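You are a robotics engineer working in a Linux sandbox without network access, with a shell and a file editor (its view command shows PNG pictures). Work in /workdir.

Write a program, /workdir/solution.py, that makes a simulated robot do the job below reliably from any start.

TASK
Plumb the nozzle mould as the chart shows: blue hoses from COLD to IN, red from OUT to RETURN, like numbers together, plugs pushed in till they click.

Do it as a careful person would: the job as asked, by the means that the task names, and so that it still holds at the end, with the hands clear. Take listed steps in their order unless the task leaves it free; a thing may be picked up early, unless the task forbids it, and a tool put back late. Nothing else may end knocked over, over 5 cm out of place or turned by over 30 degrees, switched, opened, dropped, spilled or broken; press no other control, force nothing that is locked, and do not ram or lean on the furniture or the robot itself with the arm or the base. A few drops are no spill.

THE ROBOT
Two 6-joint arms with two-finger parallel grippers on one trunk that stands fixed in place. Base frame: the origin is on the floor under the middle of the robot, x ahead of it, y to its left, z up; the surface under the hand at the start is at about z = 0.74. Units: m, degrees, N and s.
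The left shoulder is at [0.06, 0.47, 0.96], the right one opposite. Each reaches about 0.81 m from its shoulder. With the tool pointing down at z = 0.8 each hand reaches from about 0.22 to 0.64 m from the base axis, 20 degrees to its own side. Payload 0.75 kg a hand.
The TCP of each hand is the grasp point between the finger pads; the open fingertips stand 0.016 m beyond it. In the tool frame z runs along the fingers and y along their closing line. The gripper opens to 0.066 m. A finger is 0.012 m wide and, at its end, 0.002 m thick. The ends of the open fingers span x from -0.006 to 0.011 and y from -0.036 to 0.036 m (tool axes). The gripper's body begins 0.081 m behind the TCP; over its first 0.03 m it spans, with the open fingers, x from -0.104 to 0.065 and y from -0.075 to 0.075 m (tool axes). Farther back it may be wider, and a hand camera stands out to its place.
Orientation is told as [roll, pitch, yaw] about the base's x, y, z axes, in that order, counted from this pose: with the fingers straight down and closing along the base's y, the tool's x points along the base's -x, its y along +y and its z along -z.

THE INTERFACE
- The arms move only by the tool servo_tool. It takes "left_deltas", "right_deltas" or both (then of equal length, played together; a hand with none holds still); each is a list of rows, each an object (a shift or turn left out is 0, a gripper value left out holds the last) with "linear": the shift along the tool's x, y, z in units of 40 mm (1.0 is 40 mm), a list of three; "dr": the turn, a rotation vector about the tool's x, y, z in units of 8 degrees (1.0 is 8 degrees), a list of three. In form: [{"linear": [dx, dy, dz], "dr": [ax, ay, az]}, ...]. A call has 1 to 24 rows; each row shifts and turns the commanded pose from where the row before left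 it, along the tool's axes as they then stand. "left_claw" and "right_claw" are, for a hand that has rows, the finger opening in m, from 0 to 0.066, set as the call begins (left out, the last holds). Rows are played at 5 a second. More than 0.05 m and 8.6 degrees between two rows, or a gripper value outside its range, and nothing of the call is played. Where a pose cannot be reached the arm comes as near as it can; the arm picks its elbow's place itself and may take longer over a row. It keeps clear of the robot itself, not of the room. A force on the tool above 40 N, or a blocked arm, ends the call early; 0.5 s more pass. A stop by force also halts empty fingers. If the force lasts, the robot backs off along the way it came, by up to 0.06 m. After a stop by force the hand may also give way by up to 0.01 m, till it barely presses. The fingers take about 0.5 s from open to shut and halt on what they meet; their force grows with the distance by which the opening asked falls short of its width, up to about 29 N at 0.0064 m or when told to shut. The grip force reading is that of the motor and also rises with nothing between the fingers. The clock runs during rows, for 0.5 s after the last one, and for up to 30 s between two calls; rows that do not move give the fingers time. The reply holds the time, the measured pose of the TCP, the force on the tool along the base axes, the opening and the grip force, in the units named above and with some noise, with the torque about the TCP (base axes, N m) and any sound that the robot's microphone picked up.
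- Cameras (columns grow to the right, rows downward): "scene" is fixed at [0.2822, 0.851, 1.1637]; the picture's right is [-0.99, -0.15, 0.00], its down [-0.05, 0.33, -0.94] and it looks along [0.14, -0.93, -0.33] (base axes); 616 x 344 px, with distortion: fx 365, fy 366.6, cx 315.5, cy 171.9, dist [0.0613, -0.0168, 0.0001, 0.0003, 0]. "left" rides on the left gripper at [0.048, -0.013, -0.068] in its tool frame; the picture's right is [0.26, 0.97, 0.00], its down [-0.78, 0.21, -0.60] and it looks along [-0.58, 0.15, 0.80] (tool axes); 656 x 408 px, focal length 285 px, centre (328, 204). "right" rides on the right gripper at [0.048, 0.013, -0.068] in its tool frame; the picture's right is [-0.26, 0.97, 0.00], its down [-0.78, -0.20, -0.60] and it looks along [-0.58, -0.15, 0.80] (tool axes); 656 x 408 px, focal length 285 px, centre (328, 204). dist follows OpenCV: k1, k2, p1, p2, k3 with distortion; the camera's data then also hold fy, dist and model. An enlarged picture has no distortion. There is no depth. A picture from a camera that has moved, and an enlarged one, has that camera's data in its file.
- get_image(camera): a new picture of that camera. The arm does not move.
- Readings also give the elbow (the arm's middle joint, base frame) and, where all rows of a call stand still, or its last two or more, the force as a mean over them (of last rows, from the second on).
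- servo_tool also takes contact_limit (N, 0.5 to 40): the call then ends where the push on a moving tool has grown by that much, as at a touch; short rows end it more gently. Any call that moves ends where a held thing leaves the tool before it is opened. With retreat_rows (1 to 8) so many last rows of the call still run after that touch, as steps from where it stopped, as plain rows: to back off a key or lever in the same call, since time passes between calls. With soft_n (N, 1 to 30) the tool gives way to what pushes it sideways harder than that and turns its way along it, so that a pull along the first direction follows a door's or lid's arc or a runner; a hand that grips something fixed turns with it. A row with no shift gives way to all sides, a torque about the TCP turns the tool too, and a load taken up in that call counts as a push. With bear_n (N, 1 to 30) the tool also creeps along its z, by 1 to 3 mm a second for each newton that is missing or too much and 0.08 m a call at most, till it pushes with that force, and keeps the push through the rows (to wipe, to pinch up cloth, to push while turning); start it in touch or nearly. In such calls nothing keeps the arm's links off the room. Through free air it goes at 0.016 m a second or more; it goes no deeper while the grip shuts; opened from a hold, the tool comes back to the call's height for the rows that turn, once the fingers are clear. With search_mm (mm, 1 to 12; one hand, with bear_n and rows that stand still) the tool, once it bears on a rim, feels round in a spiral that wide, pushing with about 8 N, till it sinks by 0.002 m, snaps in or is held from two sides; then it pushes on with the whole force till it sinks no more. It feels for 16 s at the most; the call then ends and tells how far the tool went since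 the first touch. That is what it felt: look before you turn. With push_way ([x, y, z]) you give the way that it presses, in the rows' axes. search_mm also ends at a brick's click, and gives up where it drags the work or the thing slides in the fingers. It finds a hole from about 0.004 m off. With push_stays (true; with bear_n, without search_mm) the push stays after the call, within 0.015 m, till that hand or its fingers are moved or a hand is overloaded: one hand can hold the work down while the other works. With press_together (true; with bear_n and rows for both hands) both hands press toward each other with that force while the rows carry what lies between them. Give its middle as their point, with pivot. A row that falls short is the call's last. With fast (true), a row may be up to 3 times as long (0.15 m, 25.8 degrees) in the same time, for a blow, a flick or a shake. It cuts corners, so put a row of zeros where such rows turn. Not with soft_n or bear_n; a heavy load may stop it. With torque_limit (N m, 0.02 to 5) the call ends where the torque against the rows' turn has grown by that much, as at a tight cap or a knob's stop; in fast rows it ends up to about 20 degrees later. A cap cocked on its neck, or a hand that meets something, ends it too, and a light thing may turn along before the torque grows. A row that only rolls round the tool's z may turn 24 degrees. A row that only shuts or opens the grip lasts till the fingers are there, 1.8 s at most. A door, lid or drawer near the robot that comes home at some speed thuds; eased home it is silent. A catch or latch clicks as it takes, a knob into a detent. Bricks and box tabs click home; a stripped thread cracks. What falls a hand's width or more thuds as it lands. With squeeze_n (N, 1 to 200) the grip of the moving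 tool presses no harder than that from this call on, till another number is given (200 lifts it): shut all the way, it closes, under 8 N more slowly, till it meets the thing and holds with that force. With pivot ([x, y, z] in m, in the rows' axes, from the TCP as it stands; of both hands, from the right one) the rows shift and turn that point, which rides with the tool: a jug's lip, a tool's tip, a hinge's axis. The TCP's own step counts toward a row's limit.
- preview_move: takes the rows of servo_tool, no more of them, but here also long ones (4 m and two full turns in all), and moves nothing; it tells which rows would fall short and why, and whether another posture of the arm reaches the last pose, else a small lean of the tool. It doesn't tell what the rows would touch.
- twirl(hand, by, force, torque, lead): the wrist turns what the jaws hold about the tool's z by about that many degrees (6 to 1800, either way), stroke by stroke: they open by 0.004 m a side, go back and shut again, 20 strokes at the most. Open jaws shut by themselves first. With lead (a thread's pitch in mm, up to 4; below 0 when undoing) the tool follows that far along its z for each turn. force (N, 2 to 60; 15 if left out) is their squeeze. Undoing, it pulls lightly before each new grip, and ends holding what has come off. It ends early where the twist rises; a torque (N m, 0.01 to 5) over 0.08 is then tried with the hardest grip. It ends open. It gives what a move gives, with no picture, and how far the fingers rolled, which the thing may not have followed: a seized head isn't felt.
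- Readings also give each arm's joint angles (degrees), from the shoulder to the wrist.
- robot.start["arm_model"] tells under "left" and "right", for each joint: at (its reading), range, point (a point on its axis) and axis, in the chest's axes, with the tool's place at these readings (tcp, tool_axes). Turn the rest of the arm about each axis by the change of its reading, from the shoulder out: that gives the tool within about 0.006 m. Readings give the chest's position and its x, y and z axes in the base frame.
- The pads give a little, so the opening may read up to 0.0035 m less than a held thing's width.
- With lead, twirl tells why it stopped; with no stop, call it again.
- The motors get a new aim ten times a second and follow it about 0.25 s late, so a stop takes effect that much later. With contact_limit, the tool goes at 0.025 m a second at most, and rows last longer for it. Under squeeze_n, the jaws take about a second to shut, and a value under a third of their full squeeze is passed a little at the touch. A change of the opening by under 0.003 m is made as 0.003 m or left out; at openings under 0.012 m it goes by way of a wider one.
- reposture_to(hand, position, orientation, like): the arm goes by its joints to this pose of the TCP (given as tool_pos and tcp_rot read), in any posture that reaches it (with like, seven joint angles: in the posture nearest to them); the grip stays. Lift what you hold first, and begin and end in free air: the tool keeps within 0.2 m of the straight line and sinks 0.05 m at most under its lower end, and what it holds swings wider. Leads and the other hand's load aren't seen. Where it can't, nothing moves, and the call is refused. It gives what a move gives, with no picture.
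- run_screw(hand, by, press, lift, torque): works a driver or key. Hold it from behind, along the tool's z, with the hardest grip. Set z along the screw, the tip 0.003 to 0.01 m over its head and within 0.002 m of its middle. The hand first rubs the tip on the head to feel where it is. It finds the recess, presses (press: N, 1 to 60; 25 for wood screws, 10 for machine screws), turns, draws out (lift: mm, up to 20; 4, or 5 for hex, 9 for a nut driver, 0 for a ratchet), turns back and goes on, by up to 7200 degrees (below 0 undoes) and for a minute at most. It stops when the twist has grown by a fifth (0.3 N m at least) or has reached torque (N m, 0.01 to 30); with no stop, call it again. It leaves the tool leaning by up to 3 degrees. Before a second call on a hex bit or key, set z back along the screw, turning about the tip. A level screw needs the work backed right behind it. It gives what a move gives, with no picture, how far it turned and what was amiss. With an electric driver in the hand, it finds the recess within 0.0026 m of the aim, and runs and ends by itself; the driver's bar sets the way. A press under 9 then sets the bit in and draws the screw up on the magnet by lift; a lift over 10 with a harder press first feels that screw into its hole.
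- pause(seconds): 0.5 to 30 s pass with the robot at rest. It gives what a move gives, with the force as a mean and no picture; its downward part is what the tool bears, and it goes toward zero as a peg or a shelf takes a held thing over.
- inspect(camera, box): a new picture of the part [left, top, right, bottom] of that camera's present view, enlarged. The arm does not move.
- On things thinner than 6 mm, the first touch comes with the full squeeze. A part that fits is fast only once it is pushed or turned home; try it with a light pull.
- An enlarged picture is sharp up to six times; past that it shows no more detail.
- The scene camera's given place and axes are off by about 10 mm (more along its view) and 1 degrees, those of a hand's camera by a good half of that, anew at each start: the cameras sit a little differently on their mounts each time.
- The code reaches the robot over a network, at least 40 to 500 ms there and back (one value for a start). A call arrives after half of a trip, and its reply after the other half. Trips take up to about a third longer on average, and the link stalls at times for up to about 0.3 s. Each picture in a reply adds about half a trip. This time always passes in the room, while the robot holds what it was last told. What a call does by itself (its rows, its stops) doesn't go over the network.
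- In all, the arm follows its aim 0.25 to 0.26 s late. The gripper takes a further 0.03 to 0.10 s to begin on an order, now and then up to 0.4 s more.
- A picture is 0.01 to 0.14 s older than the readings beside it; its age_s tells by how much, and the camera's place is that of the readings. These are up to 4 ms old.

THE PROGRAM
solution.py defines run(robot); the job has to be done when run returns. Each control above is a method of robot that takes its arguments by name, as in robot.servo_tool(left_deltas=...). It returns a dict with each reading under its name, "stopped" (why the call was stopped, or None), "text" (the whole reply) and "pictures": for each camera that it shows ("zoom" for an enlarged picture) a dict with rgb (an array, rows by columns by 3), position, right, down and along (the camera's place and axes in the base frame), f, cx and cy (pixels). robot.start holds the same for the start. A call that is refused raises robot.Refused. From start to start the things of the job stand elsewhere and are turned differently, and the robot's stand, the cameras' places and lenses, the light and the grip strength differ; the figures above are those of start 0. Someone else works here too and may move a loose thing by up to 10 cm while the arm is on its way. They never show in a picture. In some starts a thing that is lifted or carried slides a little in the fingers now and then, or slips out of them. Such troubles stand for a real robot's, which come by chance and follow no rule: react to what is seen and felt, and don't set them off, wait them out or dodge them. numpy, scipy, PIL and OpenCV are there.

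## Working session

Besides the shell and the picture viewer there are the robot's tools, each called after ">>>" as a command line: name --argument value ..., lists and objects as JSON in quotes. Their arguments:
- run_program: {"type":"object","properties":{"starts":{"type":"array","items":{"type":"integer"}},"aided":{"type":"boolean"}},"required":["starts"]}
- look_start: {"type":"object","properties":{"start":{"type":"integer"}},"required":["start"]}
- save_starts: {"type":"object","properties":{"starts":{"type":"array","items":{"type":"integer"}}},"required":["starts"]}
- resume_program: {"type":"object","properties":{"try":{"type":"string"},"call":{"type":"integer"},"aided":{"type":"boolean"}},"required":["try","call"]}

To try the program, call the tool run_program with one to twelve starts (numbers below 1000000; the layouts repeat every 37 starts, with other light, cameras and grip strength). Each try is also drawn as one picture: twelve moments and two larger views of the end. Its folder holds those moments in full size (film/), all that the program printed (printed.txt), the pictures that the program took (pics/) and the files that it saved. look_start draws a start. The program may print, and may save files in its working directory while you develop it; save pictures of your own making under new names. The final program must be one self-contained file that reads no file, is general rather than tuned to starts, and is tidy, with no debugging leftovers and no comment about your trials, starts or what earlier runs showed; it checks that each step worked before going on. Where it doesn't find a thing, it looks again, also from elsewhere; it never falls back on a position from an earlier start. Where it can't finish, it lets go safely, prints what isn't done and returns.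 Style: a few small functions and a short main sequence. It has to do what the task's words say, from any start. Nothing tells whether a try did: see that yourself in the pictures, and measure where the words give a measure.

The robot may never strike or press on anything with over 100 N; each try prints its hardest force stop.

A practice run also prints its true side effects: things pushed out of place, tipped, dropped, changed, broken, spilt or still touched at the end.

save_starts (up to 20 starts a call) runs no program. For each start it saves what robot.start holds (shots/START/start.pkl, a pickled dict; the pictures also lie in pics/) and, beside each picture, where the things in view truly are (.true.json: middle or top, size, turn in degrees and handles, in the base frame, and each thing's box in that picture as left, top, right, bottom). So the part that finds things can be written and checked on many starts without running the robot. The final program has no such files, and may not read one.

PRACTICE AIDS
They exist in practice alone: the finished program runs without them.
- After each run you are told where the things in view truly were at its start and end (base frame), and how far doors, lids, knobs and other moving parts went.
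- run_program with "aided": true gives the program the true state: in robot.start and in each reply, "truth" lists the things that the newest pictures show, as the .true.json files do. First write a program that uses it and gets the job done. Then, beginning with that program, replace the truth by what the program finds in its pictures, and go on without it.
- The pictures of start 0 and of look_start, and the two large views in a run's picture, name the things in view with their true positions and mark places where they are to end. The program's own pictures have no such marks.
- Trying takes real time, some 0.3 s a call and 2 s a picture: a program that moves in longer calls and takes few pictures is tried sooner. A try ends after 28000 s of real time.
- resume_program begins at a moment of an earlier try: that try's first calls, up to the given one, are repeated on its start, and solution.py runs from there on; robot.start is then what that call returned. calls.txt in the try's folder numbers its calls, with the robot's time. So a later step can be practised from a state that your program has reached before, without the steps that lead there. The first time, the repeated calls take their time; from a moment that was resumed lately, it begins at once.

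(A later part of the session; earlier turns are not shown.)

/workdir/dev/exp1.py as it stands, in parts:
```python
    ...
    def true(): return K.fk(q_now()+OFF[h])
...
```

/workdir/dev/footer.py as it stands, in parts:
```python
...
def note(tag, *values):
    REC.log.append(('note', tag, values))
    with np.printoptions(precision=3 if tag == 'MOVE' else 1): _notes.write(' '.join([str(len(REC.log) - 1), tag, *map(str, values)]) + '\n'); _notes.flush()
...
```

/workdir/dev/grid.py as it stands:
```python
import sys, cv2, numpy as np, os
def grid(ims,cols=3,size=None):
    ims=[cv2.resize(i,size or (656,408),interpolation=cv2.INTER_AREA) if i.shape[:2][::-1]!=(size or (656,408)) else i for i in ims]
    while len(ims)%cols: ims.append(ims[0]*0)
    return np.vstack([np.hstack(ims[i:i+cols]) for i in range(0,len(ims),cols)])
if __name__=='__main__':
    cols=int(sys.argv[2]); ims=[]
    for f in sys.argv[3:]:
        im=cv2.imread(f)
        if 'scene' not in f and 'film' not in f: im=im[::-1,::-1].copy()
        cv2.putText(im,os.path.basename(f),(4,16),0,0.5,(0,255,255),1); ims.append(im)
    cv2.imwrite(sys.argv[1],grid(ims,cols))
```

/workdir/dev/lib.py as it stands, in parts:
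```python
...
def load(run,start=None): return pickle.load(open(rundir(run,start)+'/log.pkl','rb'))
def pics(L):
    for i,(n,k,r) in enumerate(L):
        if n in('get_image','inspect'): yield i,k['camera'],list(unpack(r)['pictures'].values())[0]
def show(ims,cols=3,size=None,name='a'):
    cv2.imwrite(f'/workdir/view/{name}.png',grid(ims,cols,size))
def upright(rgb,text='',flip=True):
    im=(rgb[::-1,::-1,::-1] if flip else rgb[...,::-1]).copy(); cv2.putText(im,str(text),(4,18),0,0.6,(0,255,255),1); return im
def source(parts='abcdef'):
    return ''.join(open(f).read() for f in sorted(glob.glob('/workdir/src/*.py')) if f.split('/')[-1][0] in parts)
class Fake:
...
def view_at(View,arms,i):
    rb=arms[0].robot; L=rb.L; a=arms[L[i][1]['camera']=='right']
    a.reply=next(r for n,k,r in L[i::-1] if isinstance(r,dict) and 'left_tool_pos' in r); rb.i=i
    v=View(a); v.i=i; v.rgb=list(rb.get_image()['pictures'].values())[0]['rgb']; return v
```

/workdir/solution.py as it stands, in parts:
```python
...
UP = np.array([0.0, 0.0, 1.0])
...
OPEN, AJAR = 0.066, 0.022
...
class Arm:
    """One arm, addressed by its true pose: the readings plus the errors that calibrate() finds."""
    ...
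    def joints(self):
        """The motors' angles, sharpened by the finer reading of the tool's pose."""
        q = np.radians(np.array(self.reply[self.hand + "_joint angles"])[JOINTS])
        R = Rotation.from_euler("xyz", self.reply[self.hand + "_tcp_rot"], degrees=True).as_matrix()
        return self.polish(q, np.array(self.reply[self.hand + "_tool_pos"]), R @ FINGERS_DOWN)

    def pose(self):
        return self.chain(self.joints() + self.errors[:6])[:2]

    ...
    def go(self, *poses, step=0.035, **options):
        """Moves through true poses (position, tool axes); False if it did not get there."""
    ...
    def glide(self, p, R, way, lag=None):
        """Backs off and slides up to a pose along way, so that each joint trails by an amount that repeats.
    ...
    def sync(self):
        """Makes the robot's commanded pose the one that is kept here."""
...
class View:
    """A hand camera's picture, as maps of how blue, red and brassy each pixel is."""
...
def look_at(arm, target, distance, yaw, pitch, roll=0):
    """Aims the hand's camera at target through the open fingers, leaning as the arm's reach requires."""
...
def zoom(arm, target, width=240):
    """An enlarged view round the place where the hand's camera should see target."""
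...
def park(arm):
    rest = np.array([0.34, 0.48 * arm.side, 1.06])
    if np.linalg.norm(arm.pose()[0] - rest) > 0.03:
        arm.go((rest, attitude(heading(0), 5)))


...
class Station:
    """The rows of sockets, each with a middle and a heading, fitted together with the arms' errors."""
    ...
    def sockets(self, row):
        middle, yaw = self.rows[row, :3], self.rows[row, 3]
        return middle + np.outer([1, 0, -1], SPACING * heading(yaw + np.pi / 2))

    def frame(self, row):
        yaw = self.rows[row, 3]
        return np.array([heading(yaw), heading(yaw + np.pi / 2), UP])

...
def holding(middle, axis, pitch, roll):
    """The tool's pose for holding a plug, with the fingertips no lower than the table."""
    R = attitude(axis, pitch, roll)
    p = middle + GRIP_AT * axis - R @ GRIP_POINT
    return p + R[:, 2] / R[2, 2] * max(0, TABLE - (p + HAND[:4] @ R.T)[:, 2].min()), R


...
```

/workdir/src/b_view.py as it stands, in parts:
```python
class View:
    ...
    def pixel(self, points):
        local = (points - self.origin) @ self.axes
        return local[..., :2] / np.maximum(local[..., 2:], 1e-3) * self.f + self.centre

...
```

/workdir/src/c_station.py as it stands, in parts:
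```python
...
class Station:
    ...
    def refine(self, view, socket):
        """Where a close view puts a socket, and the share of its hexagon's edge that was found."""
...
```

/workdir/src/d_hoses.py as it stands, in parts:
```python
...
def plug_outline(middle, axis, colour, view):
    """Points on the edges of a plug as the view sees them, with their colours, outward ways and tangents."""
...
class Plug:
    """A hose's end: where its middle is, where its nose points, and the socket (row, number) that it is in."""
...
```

>>> run_program --starts '[0]'

```text
start 0: the program ran to its end; ended at 414 s after 195 calls; force stops 0; side effects: ch blue b is still touched; picture: runs/016_start0/film.png
truly, at the start (base frame, m): blue hose middle [0.428, 0.173, 0.748]; blue hose plug middle [0.467, 0.358, 0.748], turned -41.0 degrees; blue hose plug middle [0.512, 0.002, 0.748], turned -129.0 degrees; blue hose middle [0.341, 0.155, 0.745]; blue hose plug middle [0.404, 0.332, 0.748], turned -48.0 degrees; blue hose plug middle [0.41, -0.019, 0.748], turned -130.0 degrees; blue hose middle [0.436, 0.157, 0.745]; blue hose plug middle [0.509, 0.33, 0.748], turned -50.0 degrees; blue hose plug middle [0.496, -0.019, 0.748], turned -131.0 degrees; red hose middle [0.246, -0.261, 0.743]; red hose plug middle [0.296, -0.081, 0.748], turned -44.0 degrees; red hose plug middle [0.327, -0.43, 0.748], turned -126.0 degrees; red hose middle [0.441, -0.351, 0.745]; red hose plug middle [0.489, -0.17, 0.748], turned -43.0 degrees; red hose plug middle [0.525, -0.519, 0.748], turned -124.0 degrees; red hose middle [0.385, -0.277, 0.747]
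truly, at the end (base frame, m): blue hose middle [0.43, 0.162, 0.748]; blue hose plug middle [0.457, 0.344, 0.748], turned -40.0 degrees; blue hose plug middle [0.54, 0.014, 0.748], turned -113.0 degrees; blue hose middle [0.391, 0.159, 0.757]; blue hose plug middle [0.395, 0.337, 0.748], turned -35.0 degrees; blue hose plug middle [0.525, 0.052, 0.789], turned -90.0 degrees; blue hose middle [0.43, 0.168, 0.747]; blue hose plug middle [0.502, 0.324, 0.748], turned -60.0 degrees; blue hose plug middle [0.53, 0.036, 0.748], turned -103.0 degrees; red hose middle [0.246, -0.261, 0.743]; red hose plug middle [0.296, -0.081, 0.748], turned -44.0 degrees; red hose plug middle [0.327, -0.43, 0.748], turned -126.0 degrees; red hose middle [0.441, -0.351, 0.745]; red hose plug middle [0.489, -0.17, 0.748], turned -43.0 degrees; red hose plug middle [0.525, -0.519, 0.748], turned -124.0 degrees; red hose middle [0.385, -0.277, 0.747]
Traceback (most recent call last):
  File "solution.py", line 836, in run
    try: _run(REC)
         ~~~~^^^^^
  File "solution.py", line 803, in run
    plumb(station, colour, filled)
    ~~~~~^^^^^^^^^^^^^^^^^^^^^^^^^
  File "solution.py", line 786, in plumb
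    if held and carry(arm, station, held, socket, put_roll) and insert(arm, station, plug, held, socket, put_roll):
                                                                ~~~~~~^^^^^^^^^^^^^^^^^^^^^^^^^^^^^^^^^^^^^^^^^^^^
  File "solution.py", line 716, in insert
    if enter(arm, held, place, axis, roll, lag):
       ~~~~~^^^^^^^^^^^^^^^^^^^^^^^^^^^^^^^^^^^
  File "solution.py", line 682, in enter
    arm.slide(*presenting(held, place + 0.006 * axis, axis, roll), lag, step=0.002)
    ~~~~~~~~~^^^^^^^^^^^^^^^^^^^^^^^^^^^^^^^^^^^^^^^^^^^^^^^^^^^^^^^^^^^^^^^^^^^^^^
  File "solution.py", line 194, in slide
    return self.play(self.line(self.command, self.aim(p, R) + lag, step), **options)
                                             ~~~~~~~~^^^^^^
  File "solution.py", line 177, in aim
    return self.solve(p, R) - self.errors[:6]
           ~~~~~~~~~~~~~~~~~^~~~~~~~~~~~~~~~~
TypeError: unsupported operand type(s) for -: 'NoneType' and 'float'

calls 285 real 241 cpu 11
```

```bash
cd /workdir; cat runs/016_start0/notes.txt
```

```text
60 cal [[ 0.6  0.2  0.8 -0. ]
 [ 0.5  0.   0.8 -0. ]
 [ 0.5 -0.1  0.8 -0. ]
 [ 0.5 -0.4  0.8 -0. ]] [array([ 0.,  0., -0., -0., -0.,  0.,  0., -0., -0., -0., -0., -0.]), array([-0.,  0.,  0., -0.,  0., -0., -0., -0., -0.,  0., -0., -0.])]
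70 scan 6 [(34, [(0, 1), (2, 3), (4, 5)]), (68, [(0, 1), (2, 4), (3, 5)])]
71 MOVE [ 0.512 -0.003  0.748] (1, 0) 18 left 35 0 0
75 hover 0.6428571428571429 [-3.3  2.6  2.8] [ 0.5 -0.   0.8] [ 0.8 -0.6 -0. ]
77   glide [-1.3  0.  -1.3] [-0.2 -0.4 -0.1 -0.6 -0.3  0.5]
79   glide [0.3 0.4 0.1] [-0.3 -0.3 -0.2  0.6 -0.2 -0.8]
81   down [-2.   2.  -2.5]
83   grip 0.0143 28.5
87 line 0.45 [-1.5 -0.7  2. ] [0.2 0.6 0.2] 0.56 [ 0.  -0.3 -0.1]
89   glide [-5.7  1.3  1.4] [-0.  -0.1 -1.3 -0.1  0.5  0. ]
91   glide [-5.3 -1.9 -0.4] [-0.2 -0.5 -0.6 -0.3  0.   0. ]
93   glide [-3.7  1.1  0.1] [-0.  -0.5 -0.7 -0.2  0.3  0.1]
95   glide [-4.5  0.  -0.6] [ 0.  -0.5 -0.7 -0.2  0.4  0.2]
97   enter [-1.9 -2.2 -3.3] [-16.5, 17.1, 4.6]
100 line 0.55 [-2.4  0.1  0.8] [-3.1 -0.5 -5. ] 0.56 [ 0.  -0.2 -0.2]
102   glide [-3.5  0.3  0.9] [-0.1 -0.5 -0.6  0.   0.1 -0.1]
104   glide [-5.8  0.9 -2.4] [-0.1 -0.5 -1.1  0.1  0.5 -0.2]
106   glide [-5.3 -1.1  1.7] [-0.2 -0.5 -0.8 -0.1  0.2 -0.1]
108   glide [-4.7  0.1  0.1] [-0.1 -0.4 -1.  -0.2  0.5  0.1]
110   enter [ 2.3 -1.  -1.5] [-15.0, 14.4, 4.8]
113 line 0.57 [-0.3  0.8 -0.2] [-2.2 -0.1 -4.4] 0.61 [ 0.  -0.1 -0.3]
115   glide [-6.3  1.5 -0.6] [-0.1 -0.1 -1.5 -0.   0.6 -0.1]
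117   glide [-4.2 -0.1  0.4] [-0.1 -0.1 -1.4  0.   0.7 -0.4]
119   enter [ 1.8 -1.2 -1.2] [-18.2, 16.7, 3.2]
122 line 0.57 [-0.  -0.3 -1.4] [-1.4 -0.2 -3.5] 0.67 [-0.3 -0.  -0.1]
124   glide [-4.2 -1.   0.6] [-0.2 -0.5 -0.6  0.2  0.2 -0.1]
126   glide [-5.4  0.8 -1.3] [-0.1 -0.6 -0.7 -0.   0.2 -0.1]
128   glide [-5.   0.9  0.1] [-0.  -0.4 -0.9  0.   0.3 -0.2]
130   glide [-5.5  0.6 -0.8] [-0.1 -0.2 -1.6  0.3  0.8 -0.4]
132   glide [-4.9 -0.7  0.7] [-0.1 -0.3 -1.3  0.2  0.6 -0.3]
134   glide [-5.4  1.1  0.3] [-0.1 -0.2 -1.4  0.2  0.4 -0.4]
136   enter [ 1.5 -2.2 -1.1] [-18.8, 17.2, 4.2]
149 scan 5 [(86, [(0, 2), (1, 3)]), (112, [(0, 2), (1, 4)])]
150 MOVE [ 0.495 -0.024  0.748] (1, 0) 12 left 35 0 0
154 hover 0.7678571428571429 [-3.2  2.1  3.2] [ 0.5 -0.   0.8] [ 0.8 -0.7 -0. ]
156   glide [-0.5  0.6  1.6] [-0.  -0.6  0.2 -0.2 -0.3 -0.2]
158   glide [ 0.3  0.7 -0.9] [ 0.1 -0.6 -0.1 -0.2  0.2  0.1]
160   down [-2.7  3.4 -2.7]
162   grip 0.0143 28.8
166 line 0.46 [-2.2  0.1  4.4] [-0.8 -0.3 -1.2] 0.56 [-0.  -0.  -0.1]
168   glide [-4.9  1.  -0.5] [-0.1 -0.1 -1.4 -0.   0.5 -0.3]
170   glide [-4.6 -1.2 -1.2] [-0.2 -0.5 -0.9 -0.1  0.4 -0.1]
172   glide [-4.4  2.  -0.5] [ 0.  -0.3 -1.4 -0.   0.7 -0.1]
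174   glide [-5.5 -0.6  1.1] [-0.1 -0.2 -1.4  0.   0.6 -0.2]
176   glide [-5.  -1.5 -0.7] [-0.2 -0.5 -0.8 -0.1  0.4  0. ]
178   glide [-5.6  2.  -0. ] [-0.1 -0.2 -1.5  0.3  0.6 -0.5]
180   enter [ 1.7 -1.1 -2. ] [-14.3, 16.1, 3.5]
183 line 0.57 [-0.7  0.1 -0.8] [-2.6  1.1 -4.5] 0.56 [-0.  -0.1 -0.2]
185   glide [-5.6 -0.1  0.8] [-0.2 -0.2 -1.2  0.2  0.6 -0.3]
187   glide [-5.1 -0.8 -0.9] [-0.2 -0.5 -0.8 -0.2  0.4  0. ]
189   glide [-5.1  0.2 -0.1] [-0.2 -0.5 -0.8 -0.   0.4 -0.2]
191   enter [ 1.2 -1.1 -2. ] [-14.3, 14.1, 3.1]
194 line 0.57 [-0.1  0.3 -1. ] [-1.4  0.3 -2.9] 0.67 [-0.1 -0.  -0.2]
196   glide [-4.3  0.4 -1.4] [-0.3 -0.5 -1.2  0.3  0.7 -0.4]
198   glide [-6.3  1.5  1.7] [-0.3  0.  -1.7  0.3  0.6 -0.9]
200   glide [-4.   1.  -0.9] [-0.2 -0.  -1.8  0.4  0.8 -0.7]
202   glide [-4.5 -2.8  0.4] [-0.2 -0.5 -0.8  0.   0.3 -0.3]
204   glide [-5.  -0.1 -1.6] [-0.2 -0.7 -0.8  0.1  0.5 -0.3]
206   glide [-5.   1.5  0.9] [-0.2 -0.4 -1.2  0.2  0.5 -0.4]
208   enter [ 1.8 -0.9 -2. ] [-15.8, 16.5, 4.0]
211 line 0.55 [ 0.5 -0.7 -2.1] [-2.   0.4 -5.1] 0.78 [-0.3 -0.2 -0.2]
213   glide [-5.9  0.5 -0.4] [-0.3  0.  -1.9  0.2  1.  -0.5]
215   glide [-4.5 -0.8  0.1] [-0.3 -0.3 -1.2  0.2  0.6 -0.4]
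217   glide [-4.5  0.4 -0. ] [-0.2 -0.2 -1.5  0.2  0.9 -0.5]
219   enter [ 0.7 -1.2 -2.3] [-17.3, 15.7, 3.7]
232 scan 4 [(134, [(0, 1)]), (240, [])]
233 MOVE [ 0.41  -0.022  0.748] (1, 0) 17 left 25 0 0
237 hover 0.8928571428571429 [-3.5  1.6  3.6] [ 0.4 -0.   0.8] [ 0.8 -0.6 -0. ]
239   glide [-0.2  0.5  0. ] [-0.  -0.7  0.  -0.   0.1 -0.3]
241   down [-1.4  1.5 -0.3]
243   grip 0.0146 29.4
247 line 0.52 [-1.9 -0.1  3.9] [-0.4 -0.4 -0.9] 0.72 [-0.2 -0.1 -0.4]
249   glide [-5.1  1.3 -0.6] [-0.3 -0.4 -1.1  0.3  0.5 -0.6]
251   glide [-5.2 -0.  -0.5] [-0.3 -0.4 -1.3  0.3  0.7 -0.8]
253   enter [ 0.  -1.1 -3. ] [-18.7, 16.5, 4.4]
256 line 0.61 [-1.1  0.  -0.3] [-2.   0.2 -5.2] 0.67 [-0.2 -0.3 -0.2]
258   glide [-5.9  0.4 -0.6] [-0.2 -0.2 -1.7  0.3  0.9 -0.5]
260   glide [-4.8 -0.4 -0.3] [-0.2 -0.2 -1.6  0.1  1.  -0.3]
262   enter [ 1.9 -1.3 -1.8] [-18.5, 17.3, 3.8]
265 line 0.54 [-0.2  0.1 -1.6] [-1.5 -0.3 -5.4] 0.78 [-0.3 -0.2 -0. ]
267   glide [-4.6  1.1 -2. ] [-0.3 -0.6 -1.3  0.4  0.9 -0.6]
269   glide [-5.4  0.2  2.4] [-0.3 -0.3 -1.4  0.2  0.7 -0.6]
271   glide [-4.6  0.2 -0.2] [-0.2 -0.4 -1.3  0.1  0.7 -0.2]
273   enter [ 2.1 -1.1 -2. ] [-19.2, 17.6, 4.0]
276 line 0.64 [ 1.   0.  -0.7] [-0.9  0.  -5.1] 0.83 [-0.4  0.1 -0.2]
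278   glide [-5.6  1.3 -1. ] [-0.4  0.3 -3.   0.2  1.9 -0.8]
280   glide [-3.9  1.   1.3] [-0.2  0.3 -2.7  0.   1.6 -0.3]
282   glide [-5.1 -0.4 -0.5] [-0.2 -0.  -2.1  0.1  1.2 -0.3]
284   glide [-5.5 -0.4  0.3] [-0.3  0.  -2.2  0.   1.3 -0.5]
```

View /workdir/runs/016_start0/film.png

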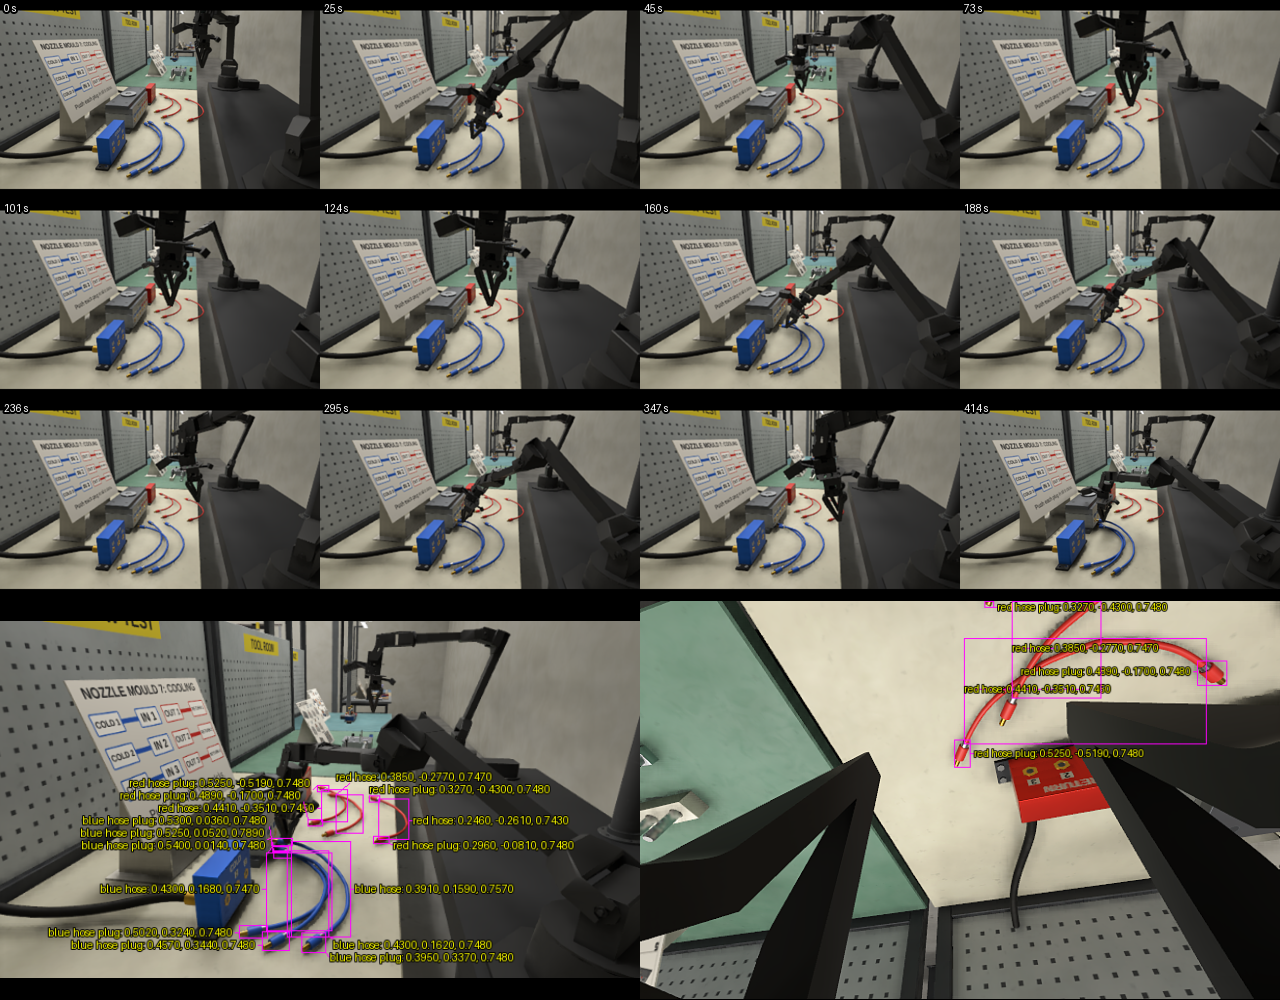

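```bash
cd /workdir/dev; cat > t8.py <<'EOF'
from lib import *
L=load(sys.argv[1], sys.argv[2]); idx=[int(a) for a in sys.argv[3:]]
ims=[upright(p['rgb'],i) for i,c,p in pics(L) if i in idx]
print([i for i,c,p in pics(L)])
show(ims,2)
EOF
python3 t8.py 16 0 74 86 99 112 246 275
```

```text
[4, 6, 8, 11, 13, 15, 17, 19, 21, 23, 25, 27, 29, 31, 33, 36, 38, 40, 42, 44, 46, 48, 50, 52, 54, 56, 58, 63, 65, 67, 69, 74, 86, 99, 112, 121, 142, 144, 146, 148, 153, 165, 182, 193, 210, 225, 227, 229, 231, 236, 246, 255, 264, 275]
```

View /workdir/view/a.png

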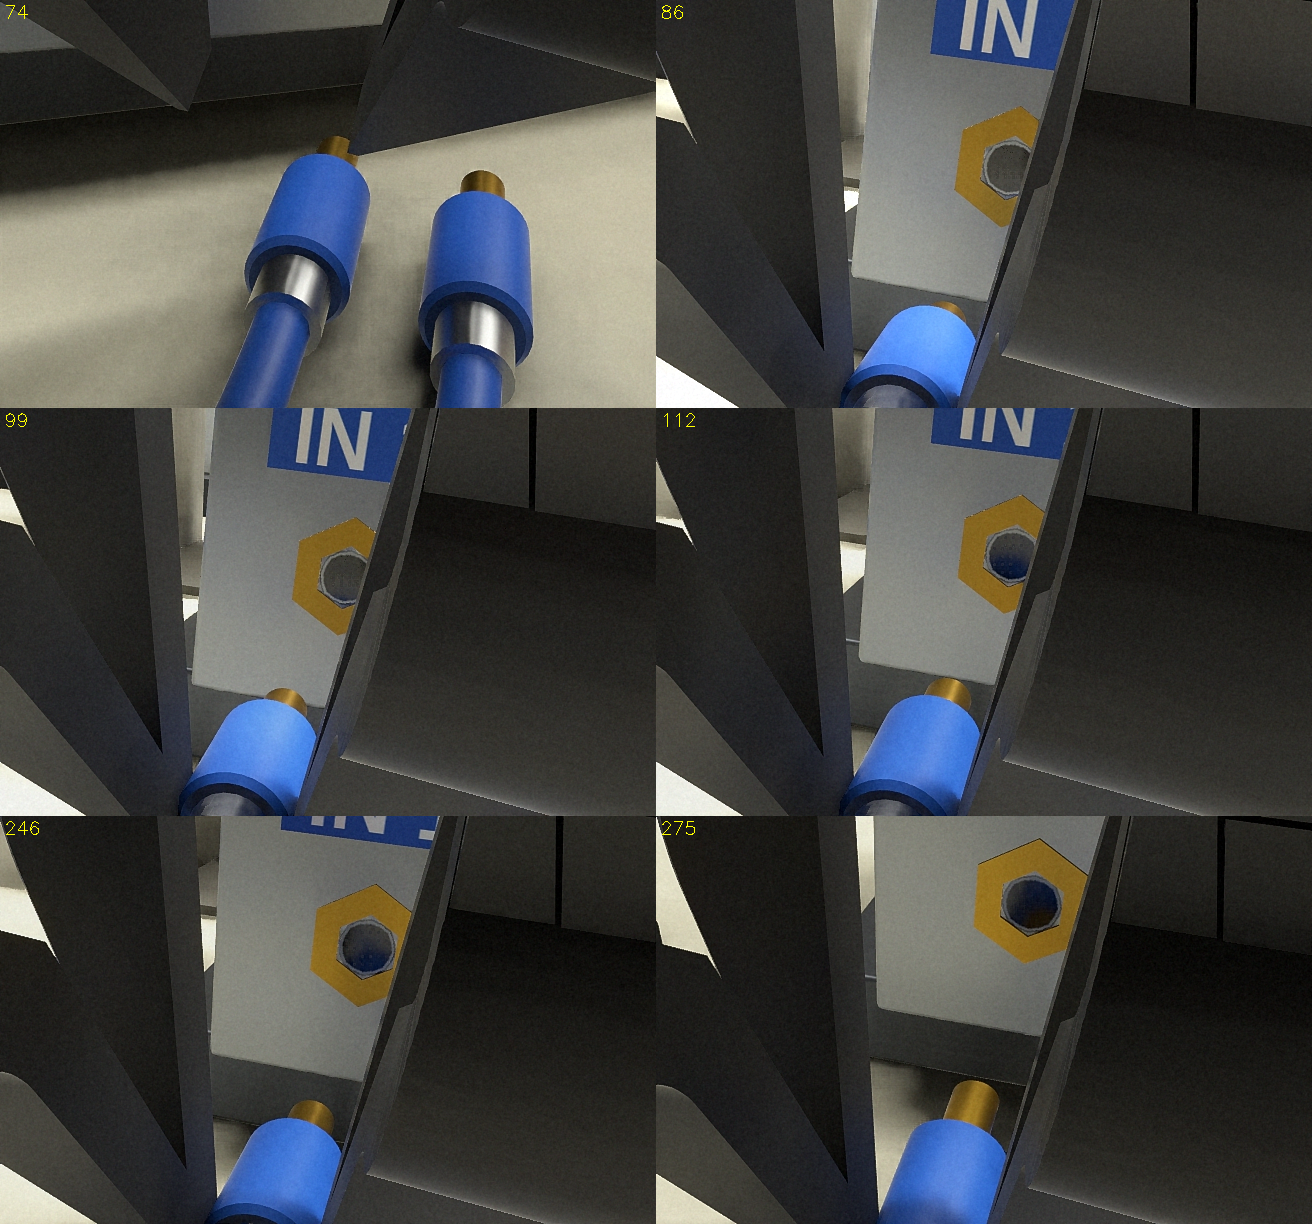

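```bash
cd /workdir/dev; cat >> lib.py <<'EOF'
def setup(run,start,parts='abcde'):
    "namespace with arms and station as calibrated in that run"
    ns={'note':lambda *a:None}; exec(source(parts),ns)
    L=load(run,start); rb=Fake(L); arms=[ns['Arm'](rb,h) for h in('left','right')]
    st=ns['Station'](arms)
    cal=[r for n,k,r in L if n=='note' and k=='cal']
    if cal:
        st.rows=cal[-1][0]
        for a,e in zip(arms,cal[-1][1]): a.errors=e
    return ns,L,arms,st
def draw(v,outlines,scale=2,flip=True):
    im=cv2.resize(v.rgb[...,::-1],None,fx=scale,fy=scale,interpolation=cv2.INTER_CUBIC)
    for pts,col in outlines:
        for p in v.pixel(pts): cv2.circle(im,tuple(np.int32((p+0.5)*scale-0.5+0.5).clip(-5000,5000).tolist()),1,col,-1)
    return im[::-1,::-1].copy() if flip else im
EOF
cat > t9.py <<'EOF'
from lib import *
ns,L,arms,st=setup(16,0); globals().update(ns)
ims=[]
for i in (74,153,236):
    v=view_at(View,arms,i); _,_,(share,d,mid,ax)=L[i+1]
    print(mid,ax,np.linalg.norm(v.origin-mid))
    a=plug_outline(mid,ax,'blue',v)[1]
    P=Plug('blue',mid-d/1e3,ax); s=P.refine([v],(0.003,0.002,0.001),(0.003,0.003,0.00001,0.1,0.0001)); print(s,P.middle)
    b=plug_outline(P.middle,P.axis,'blue',v)[1]
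    im=draw(v,[(a,(0,255,0)),(b,(0,0,255))],3); c=np.int32((v.size-v.pixel(mid))*3)
    ims.append(im[max(c[1]-380,0):c[1]+400,c[0]-260:c[0]+260])
show(ims,3,(520,780))
EOF
python3 t9.py; python3 -c "
import json;d=json.load(open('/workdir/shots/0/pics/000_scene.true.json'));print(json.dumps(d)[:1500])"
```

```text
[ 0.5089 -0.0006  0.7504] [ 0.7729 -0.6337 -0.0326] 0.13340103418429944
0.3392857142857143 [ 0.5117 -0.0025  0.7476]
[ 0.4914 -0.0215  0.7509] [ 0.7506 -0.6595 -0.0412] 0.1336297720871451
0.35714285714285715 [ 0.495  -0.0235  0.7477]
[ 0.4061 -0.0208  0.7518] [ 0.7643 -0.6431 -0.0481] 0.13511126835256593
0.4107142857142857 [ 0.4092 -0.0224  0.7482]
{"time_s": 0.0, "things": [{"name": "blue hose", "centre": [0.428, 0.173, 0.748], "corners": [[0.492, 0.018, 0.748], [0.45, 0.338, 0.748], [0.438, 0.323, 0.747], [0.492, 0.018, 0.748]], "top_z": 0.752, "box": [268, 221, 312, 309]}, {"name": "blue hose plug", "centre": [0.467, 0.358, 0.748], "size": [0.016, 0.016, 0.038], "yaw": -41.0, "tilt": 90, "foot_top_z": [0.739, 0.757], "box": [243, 305, 270, 322]}, {"name": "blue hose plug", "centre": [0.512, 0.002, 0.748], "size": [0.016, 0.016, 0.038], "yaw": -129.0, "tilt": 90, "foot_top_z": [0.739, 0.757], "box": [275, 215, 288, 224]}, {"name": "blue hose", "centre": [0.341, 0.155, 0.745], "corners": [[0.39, -0.002, 0.748], [0.384, 0.315, 0.748], [0.377, 0.308, 0.747], [0.376, 0.011, 0.747]], "top_z": 0.748, "box": [309, 220, 356, 305]}, {"name": "blue hose plug", "centre": [0.404, 0.332, 0.748], "size": [0.016, 0.016, 0.038], "yaw": -48.0, "tilt": 90, "foot_top_z": [0.74, 0.756], "box": [284, 300, 311, 315]}, {"name": "blue hose plug", "centre": [0.41, -0.019, 0.748], "size": [0.016, 0.016, 0.038], "yaw": -130.0, "tilt": 90, "foot_top_z": [0.74, 0.756], "box": [315, 214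, 329, 224]}, {"name": "blue hose", "centre": [0.436, 0.157, 0.745], "corners": [[0.489, 0.313, 0.748], [0.482, 0.307, 0.747], [0.462, 0.011, 0.747], [0.476, -0.002, 0.748]], "top_z": 0.748, "box": [251, 217, 313, 298]}, {"name": "blue hose plug", "centre": [0.509, 0.33, 0.748], "size": [0.016, 0.016, 0.038], "yaw": -50.0, "tilt": 90, "foot_top_z": [0.74, 0.756], "b
```

View /workdir/view/a.png

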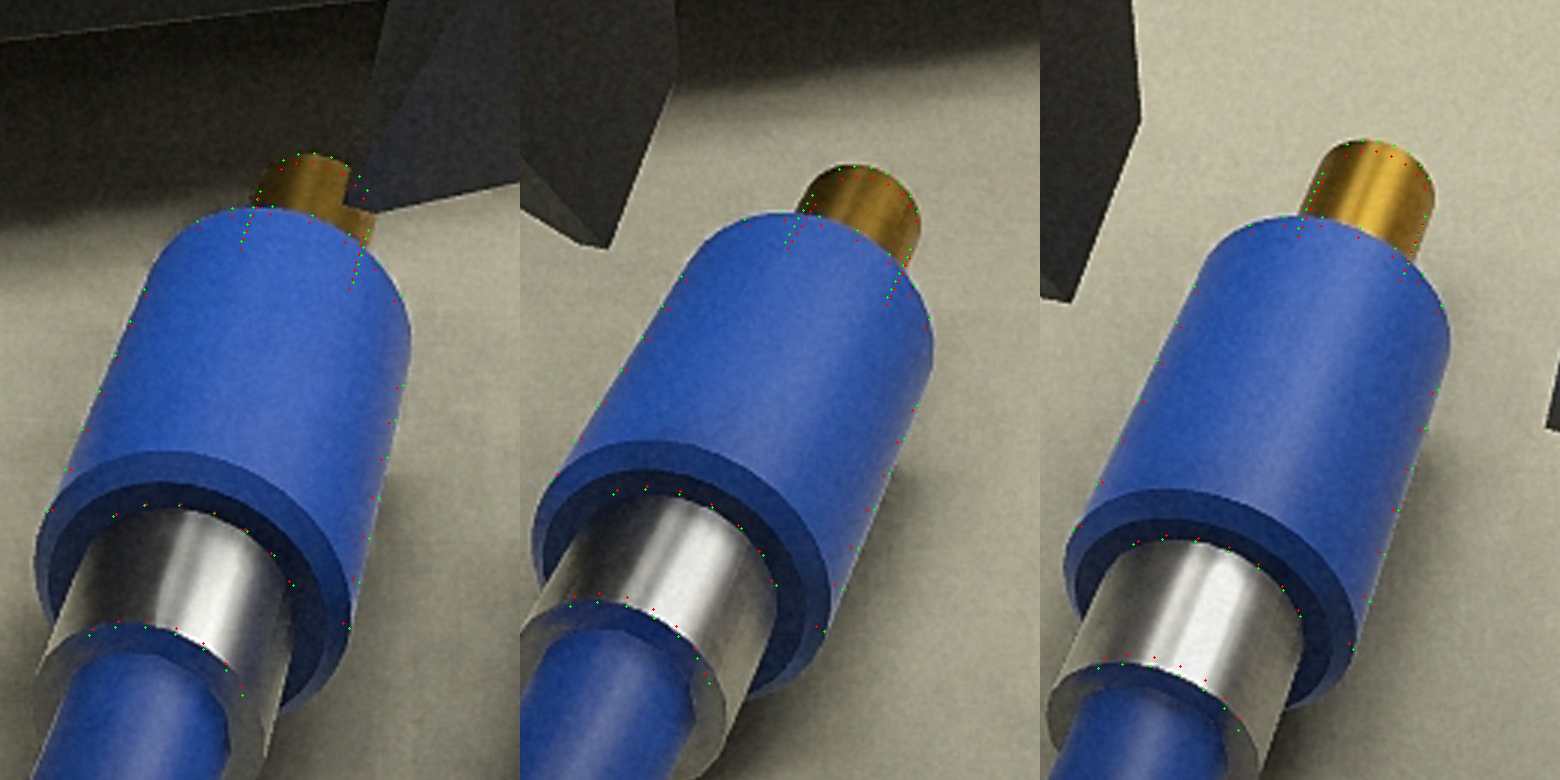

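```bash
cd /workdir; sed -n 55,64p runs/016_start0/calls.txt | cut -c1-150; cat > dev/resume.py <<'EOF'


def resumed(robot, tag):
    import glob
    L = _pk.load(open(glob.glob(f'/workdir/runs/{tag}')[0] + '/log.pkl', 'rb'))
    now, first = robot.start, dict(L[0][2])
    first['pictures'] = {k: {**p, 'rgb': cv2.imdecode(p['rgb'], 1)} for k, p in first['pictures'].items()}
    robot.start = first; robot.log[0] = L[0]
    arms = [Arm(robot, hand) for hand in ("left", "right")]
    rows, errors = [r for n, k, r in L if n == 'note' and k == 'cal'][-1]
    station = Station(arms); station.rows = rows
    now = robot.pause(seconds=0.5)
    for arm, e in zip(arms, errors):
        arm.reply, arm.errors = now, e
        arm.sync(); View(arm)
    note('cal', rows, errors)
    return arms, station
EOF
cat > dev/exp.sh <<'EOF'
cd /workdir; cat src/[a-f]_*.py dev/resume.py $1 dev/footer.py > solution.py; python3 -c "import ast;ast.parse(open('solution.py').read())"
EOF
cat > dev/exp6.py <<'EOF'
def run(robot):
    arms, station = resumed(robot, '016_start0')
    arm = arms[0]; target = np.array([0.41, -0.022, 0.748])
    for yaw, pitch, roll in (-40, -35, 0), (-40, -10, 0), (50, -35, 0), (50, 0, 0), (-40, 20, 0), (0, -20, 20), (-90, -20, 0):
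        if look_at(arm, target, 0.19, np.radians(yaw), pitch, roll):
            zoom(arm, target, 110)
    park(arm)
    arm = arms[1]; target = np.array([0.296, -0.083, 0.748])
    for yaw, pitch, roll in (46, -35, 0), (46, -10, 0), (-44, -35, 0), (-44, 0, 0), (46, 20, 0), (0, -20, 20), (90, -20, 0):
        if look_at(arm, target, 0.19, np.radians(yaw), pitch, roll):
            zoom(arm, target, 110)
    park(arm)
    arm = arms[0]
    axis = station.frame(1)[0]
    for socket, pitch in ((1, 0), 35), ((1, 0), 25), ((0, 1), 25):
        place = station.sockets(socket[0])[socket[1]]
        p, R = holding(place - 0.04 * axis, axis, pitch, 0)
        arm.go((p + 0.05 * UP, R), claw=AJAR)
        lag = arm.glide(p, R, axis)
        note('q', np.degrees(arm.joints()))
        for _ in range(5):
            new = arm.glide(p, R, axis, lag)
            note('rep', (arm.pose()[0] - p) * 1e3, np.degrees(new) * 10)
        for _ in range(5):
            lag = arm.glide(p, R, axis, lag)
            note('ilc', (arm.pose()[0] - p) * 1e3, np.degrees(lag) * 10)
        arm.go((p + 0.05 * UP, R))
EOF
sh dev/exp.sh dev/exp6.py
```

```text
55 113.5 s servo_tool
56 113.9 s inspect
57 117.6 s servo_tool
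58 118.0 s inspect
59 121.7 s servo_tool
60 123.9 s servo_tool
61 127.8 s servo_tool
62 128.2 s get_image
63 130.2 s servo_tool
64 130.5 s get_image
```

>>> resume_program --try "016_start0" --call 59

```text
start 0: the program ran to its end; ended at 288 s after 74 calls; force stops 0; side effects: none; picture: runs/017_start0/film.png
truly, at the start (base frame, m): blue hose middle [0.428, 0.173, 0.748]; blue hose plug middle [0.467, 0.358, 0.748], turned -41.0 degrees; blue hose plug middle [0.512, 0.002, 0.748], turned -129.0 degrees; blue hose middle [0.341, 0.155, 0.745]; blue hose plug middle [0.404, 0.332, 0.748], turned -48.0 degrees; blue hose plug middle [0.41, -0.019, 0.748], turned -130.0 degrees; blue hose middle [0.436, 0.157, 0.745]; blue hose plug middle [0.509, 0.33, 0.748], turned -50.0 degrees; blue hose plug middle [0.496, -0.019, 0.748], turned -131.0 degrees; red hose middle [0.246, -0.261, 0.743]; red hose plug middle [0.296, -0.081, 0.748], turned -44.0 degrees; red hose plug middle [0.327, -0.43, 0.748], turned -126.0 degrees; red hose middle [0.441, -0.351, 0.745]; red hose plug middle [0.489, -0.17, 0.748], turned -43.0 degrees; red hose plug middle [0.525, -0.519, 0.748], turned -124.0 degrees; red hose middle [0.385, -0.277, 0.747]
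truly, at the end (base frame, m): blue hose middle [0.428, 0.173, 0.748]; blue hose plug middle [0.467, 0.358, 0.748], turned -41.0 degrees; blue hose plug middle [0.512, 0.002, 0.748], turned -129.0 degrees; blue hose middle [0.341, 0.155, 0.745]; blue hose plug middle [0.404, 0.332, 0.748], turned -48.0 degrees; blue hose plug middle [0.41, -0.019, 0.748], turned -130.0 degrees; blue hose middle [0.436, 0.157, 0.745]; blue hose plug middle [0.509, 0.33, 0.748], turned -50.0 degrees; blue hose plug middle [0.496, -0.019, 0.748], turned -131.0 degrees; red hose middle [0.246, -0.261, 0.743]; red hose plug middle [0.296, -0.081, 0.748], turned -44.0 degrees; red hose plug middle [0.327, -0.43, 0.748], turned -126.0 degrees; red hose middle [0.441, -0.351, 0.745]; red hose plug middle [0.489, -0.17, 0.748], turned -43.0 degrees; red hose plug middle [0.525, -0.519, 0.748], turned -124.0 degrees; red hose middle [0.385, -0.277, 0.747]
calls 109 real 55 cpu 2
```

```bash
cd /workdir/dev; tail -n +5 ../runs/017_start0/notes.txt; python3 - <<'EOF'
from lib import *
L=load(17,0); ims=[upright(p['rgb'],i) for i,c,p in pics(L) if L[i][0]=='inspect']; show(ims,4,(492,306))
EOF
```

```text
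39 q [ 51.1  50.6  70.2 -38.4  46.5  74. ]
41 rep [-1.3 -0.1  0.3] [ -1.4  -1.9 -11.9   1.    3.   -0.1]
43 rep [-0.6  0.4  0.8] [  0.1  -0.9 -12.3  -1.6   4.3   0.7]
45 rep [-0.   0.9 -1.6] [  0.1  -4.1 -12.1   3.3   5.4  -6.5]
47 rep [-1.  -0.5 -0.1] [-1.3 -3.8 -8.7 -1.1  1.1  1.2]
49 rep [-0.7  0.3 -0.4] [  0.2  -1.7 -13.4  -0.9   6.7  -0.5]
51 ilc [ 0.8  1.1 -1. ] [  1.2  -4.1 -10.4   0.9   4.8   0.1]
53 ilc [ 0.1 -1.3  1.1] [ 0.7 -4.6 -6.8 -1.5  2.8  2.9]
55 ilc [-2.   0.8 -0.2] [ -0.5  -1.5 -13.3   0.3   4.5  -2.5]
57 ilc [0.3 0.3 0. ] [  0.   -1.4 -13.4   0.1   4.8   1.5]
59 ilc [ 0.4 -0.2 -0.5] [  0.1  -2.5 -12.6   1.    5.5   0. ]
63 q [ 48.5  52.8  61.9 -22.5  54.1  58.6]
65 rep [-1.1  1.1 -1.2] [  0.8   1.1 -20.    1.5  10.3  -1.6]
67 rep [-0.3  1.3 -1.3] [  1.   -1.3 -15.6   2.3   6.4  -2.1]
69 rep [-0.2  1.5 -1.2] [  1.5  -0.1 -17.6   1.6   8.6  -0.6]
71 rep [-1.   1.6 -1.5] [  1.3   0.8 -19.8   0.7   9.6   0.3]
73 rep [-0.8 -0.8 -0.1] [-0.4 -2.8 -9.8 -0.1  2.2  1.3]
75 ilc [ 0.7 -0.3 -1.1] [ 0.9 -4.5 -8.8  0.6  4.2  2.8]
77 ilc [-1.2  2.1  0.6] [  1.5   0.6 -17.2   0.4   6.1   0.8]
79 ilc [ 0.3 -2.3 -0.5] [  0.3  -2.7 -12.1   0.9   6.2  -0.8]
81 ilc [-0.3  1.1  0.2] [  1.   -0.7 -15.2  -0.2   6.5  -0.5]
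83 ilc [ 0.1 -0.9 -0.2] [  0.5  -2.  -13.1   0.1   6.3   0.1]
87 q [ 30.   31.2 104.7 -27.4  28.4  51.3]
89 rep [ 0.1 -0.8  1.8] [ 0.6 -2.6 -8.3 -0.7  3.   3.3]
91 rep [ 1.8 -2.1  0.7] [ 0.5 -6.7 -3.2 -2.   2.5  5.4]
93 rep [ 0.7 -0.5  1. ] [ 0.5 -4.2 -8.2  6.   4.2 -2.3]
95 rep [ 0.6 -1.3  0.3] [ 0.2 -5.5 -6.6  1.4  3.6  1.7]
97 rep [0.5 0.1 2.5] [ 2.1 -1.1 -9.7 -1.1  4.9  5.1]
99 ilc [0.7 0.7 0.8] [ 2.5 -3.7 -8.8  0.6  4.7  4.4]
101 ilc [0.6 0.5 0.1] [ 3.1 -3.9 -8.4  2.5  4.7  3.3]
103 ilc [-0.1 -1.8  1.3] [ 1.3 -3.8 -4.3 -3.7 -1.   7.2]
105 ilc [-0.3  1.4 -1.4] [ 2.5 -4.5 -6.6 -1.   1.4  5.3]
107 ilc [ 0.1 -0.2 -0.9] [ 2.6 -5.2 -8.3  2.   6.   3.1]
```

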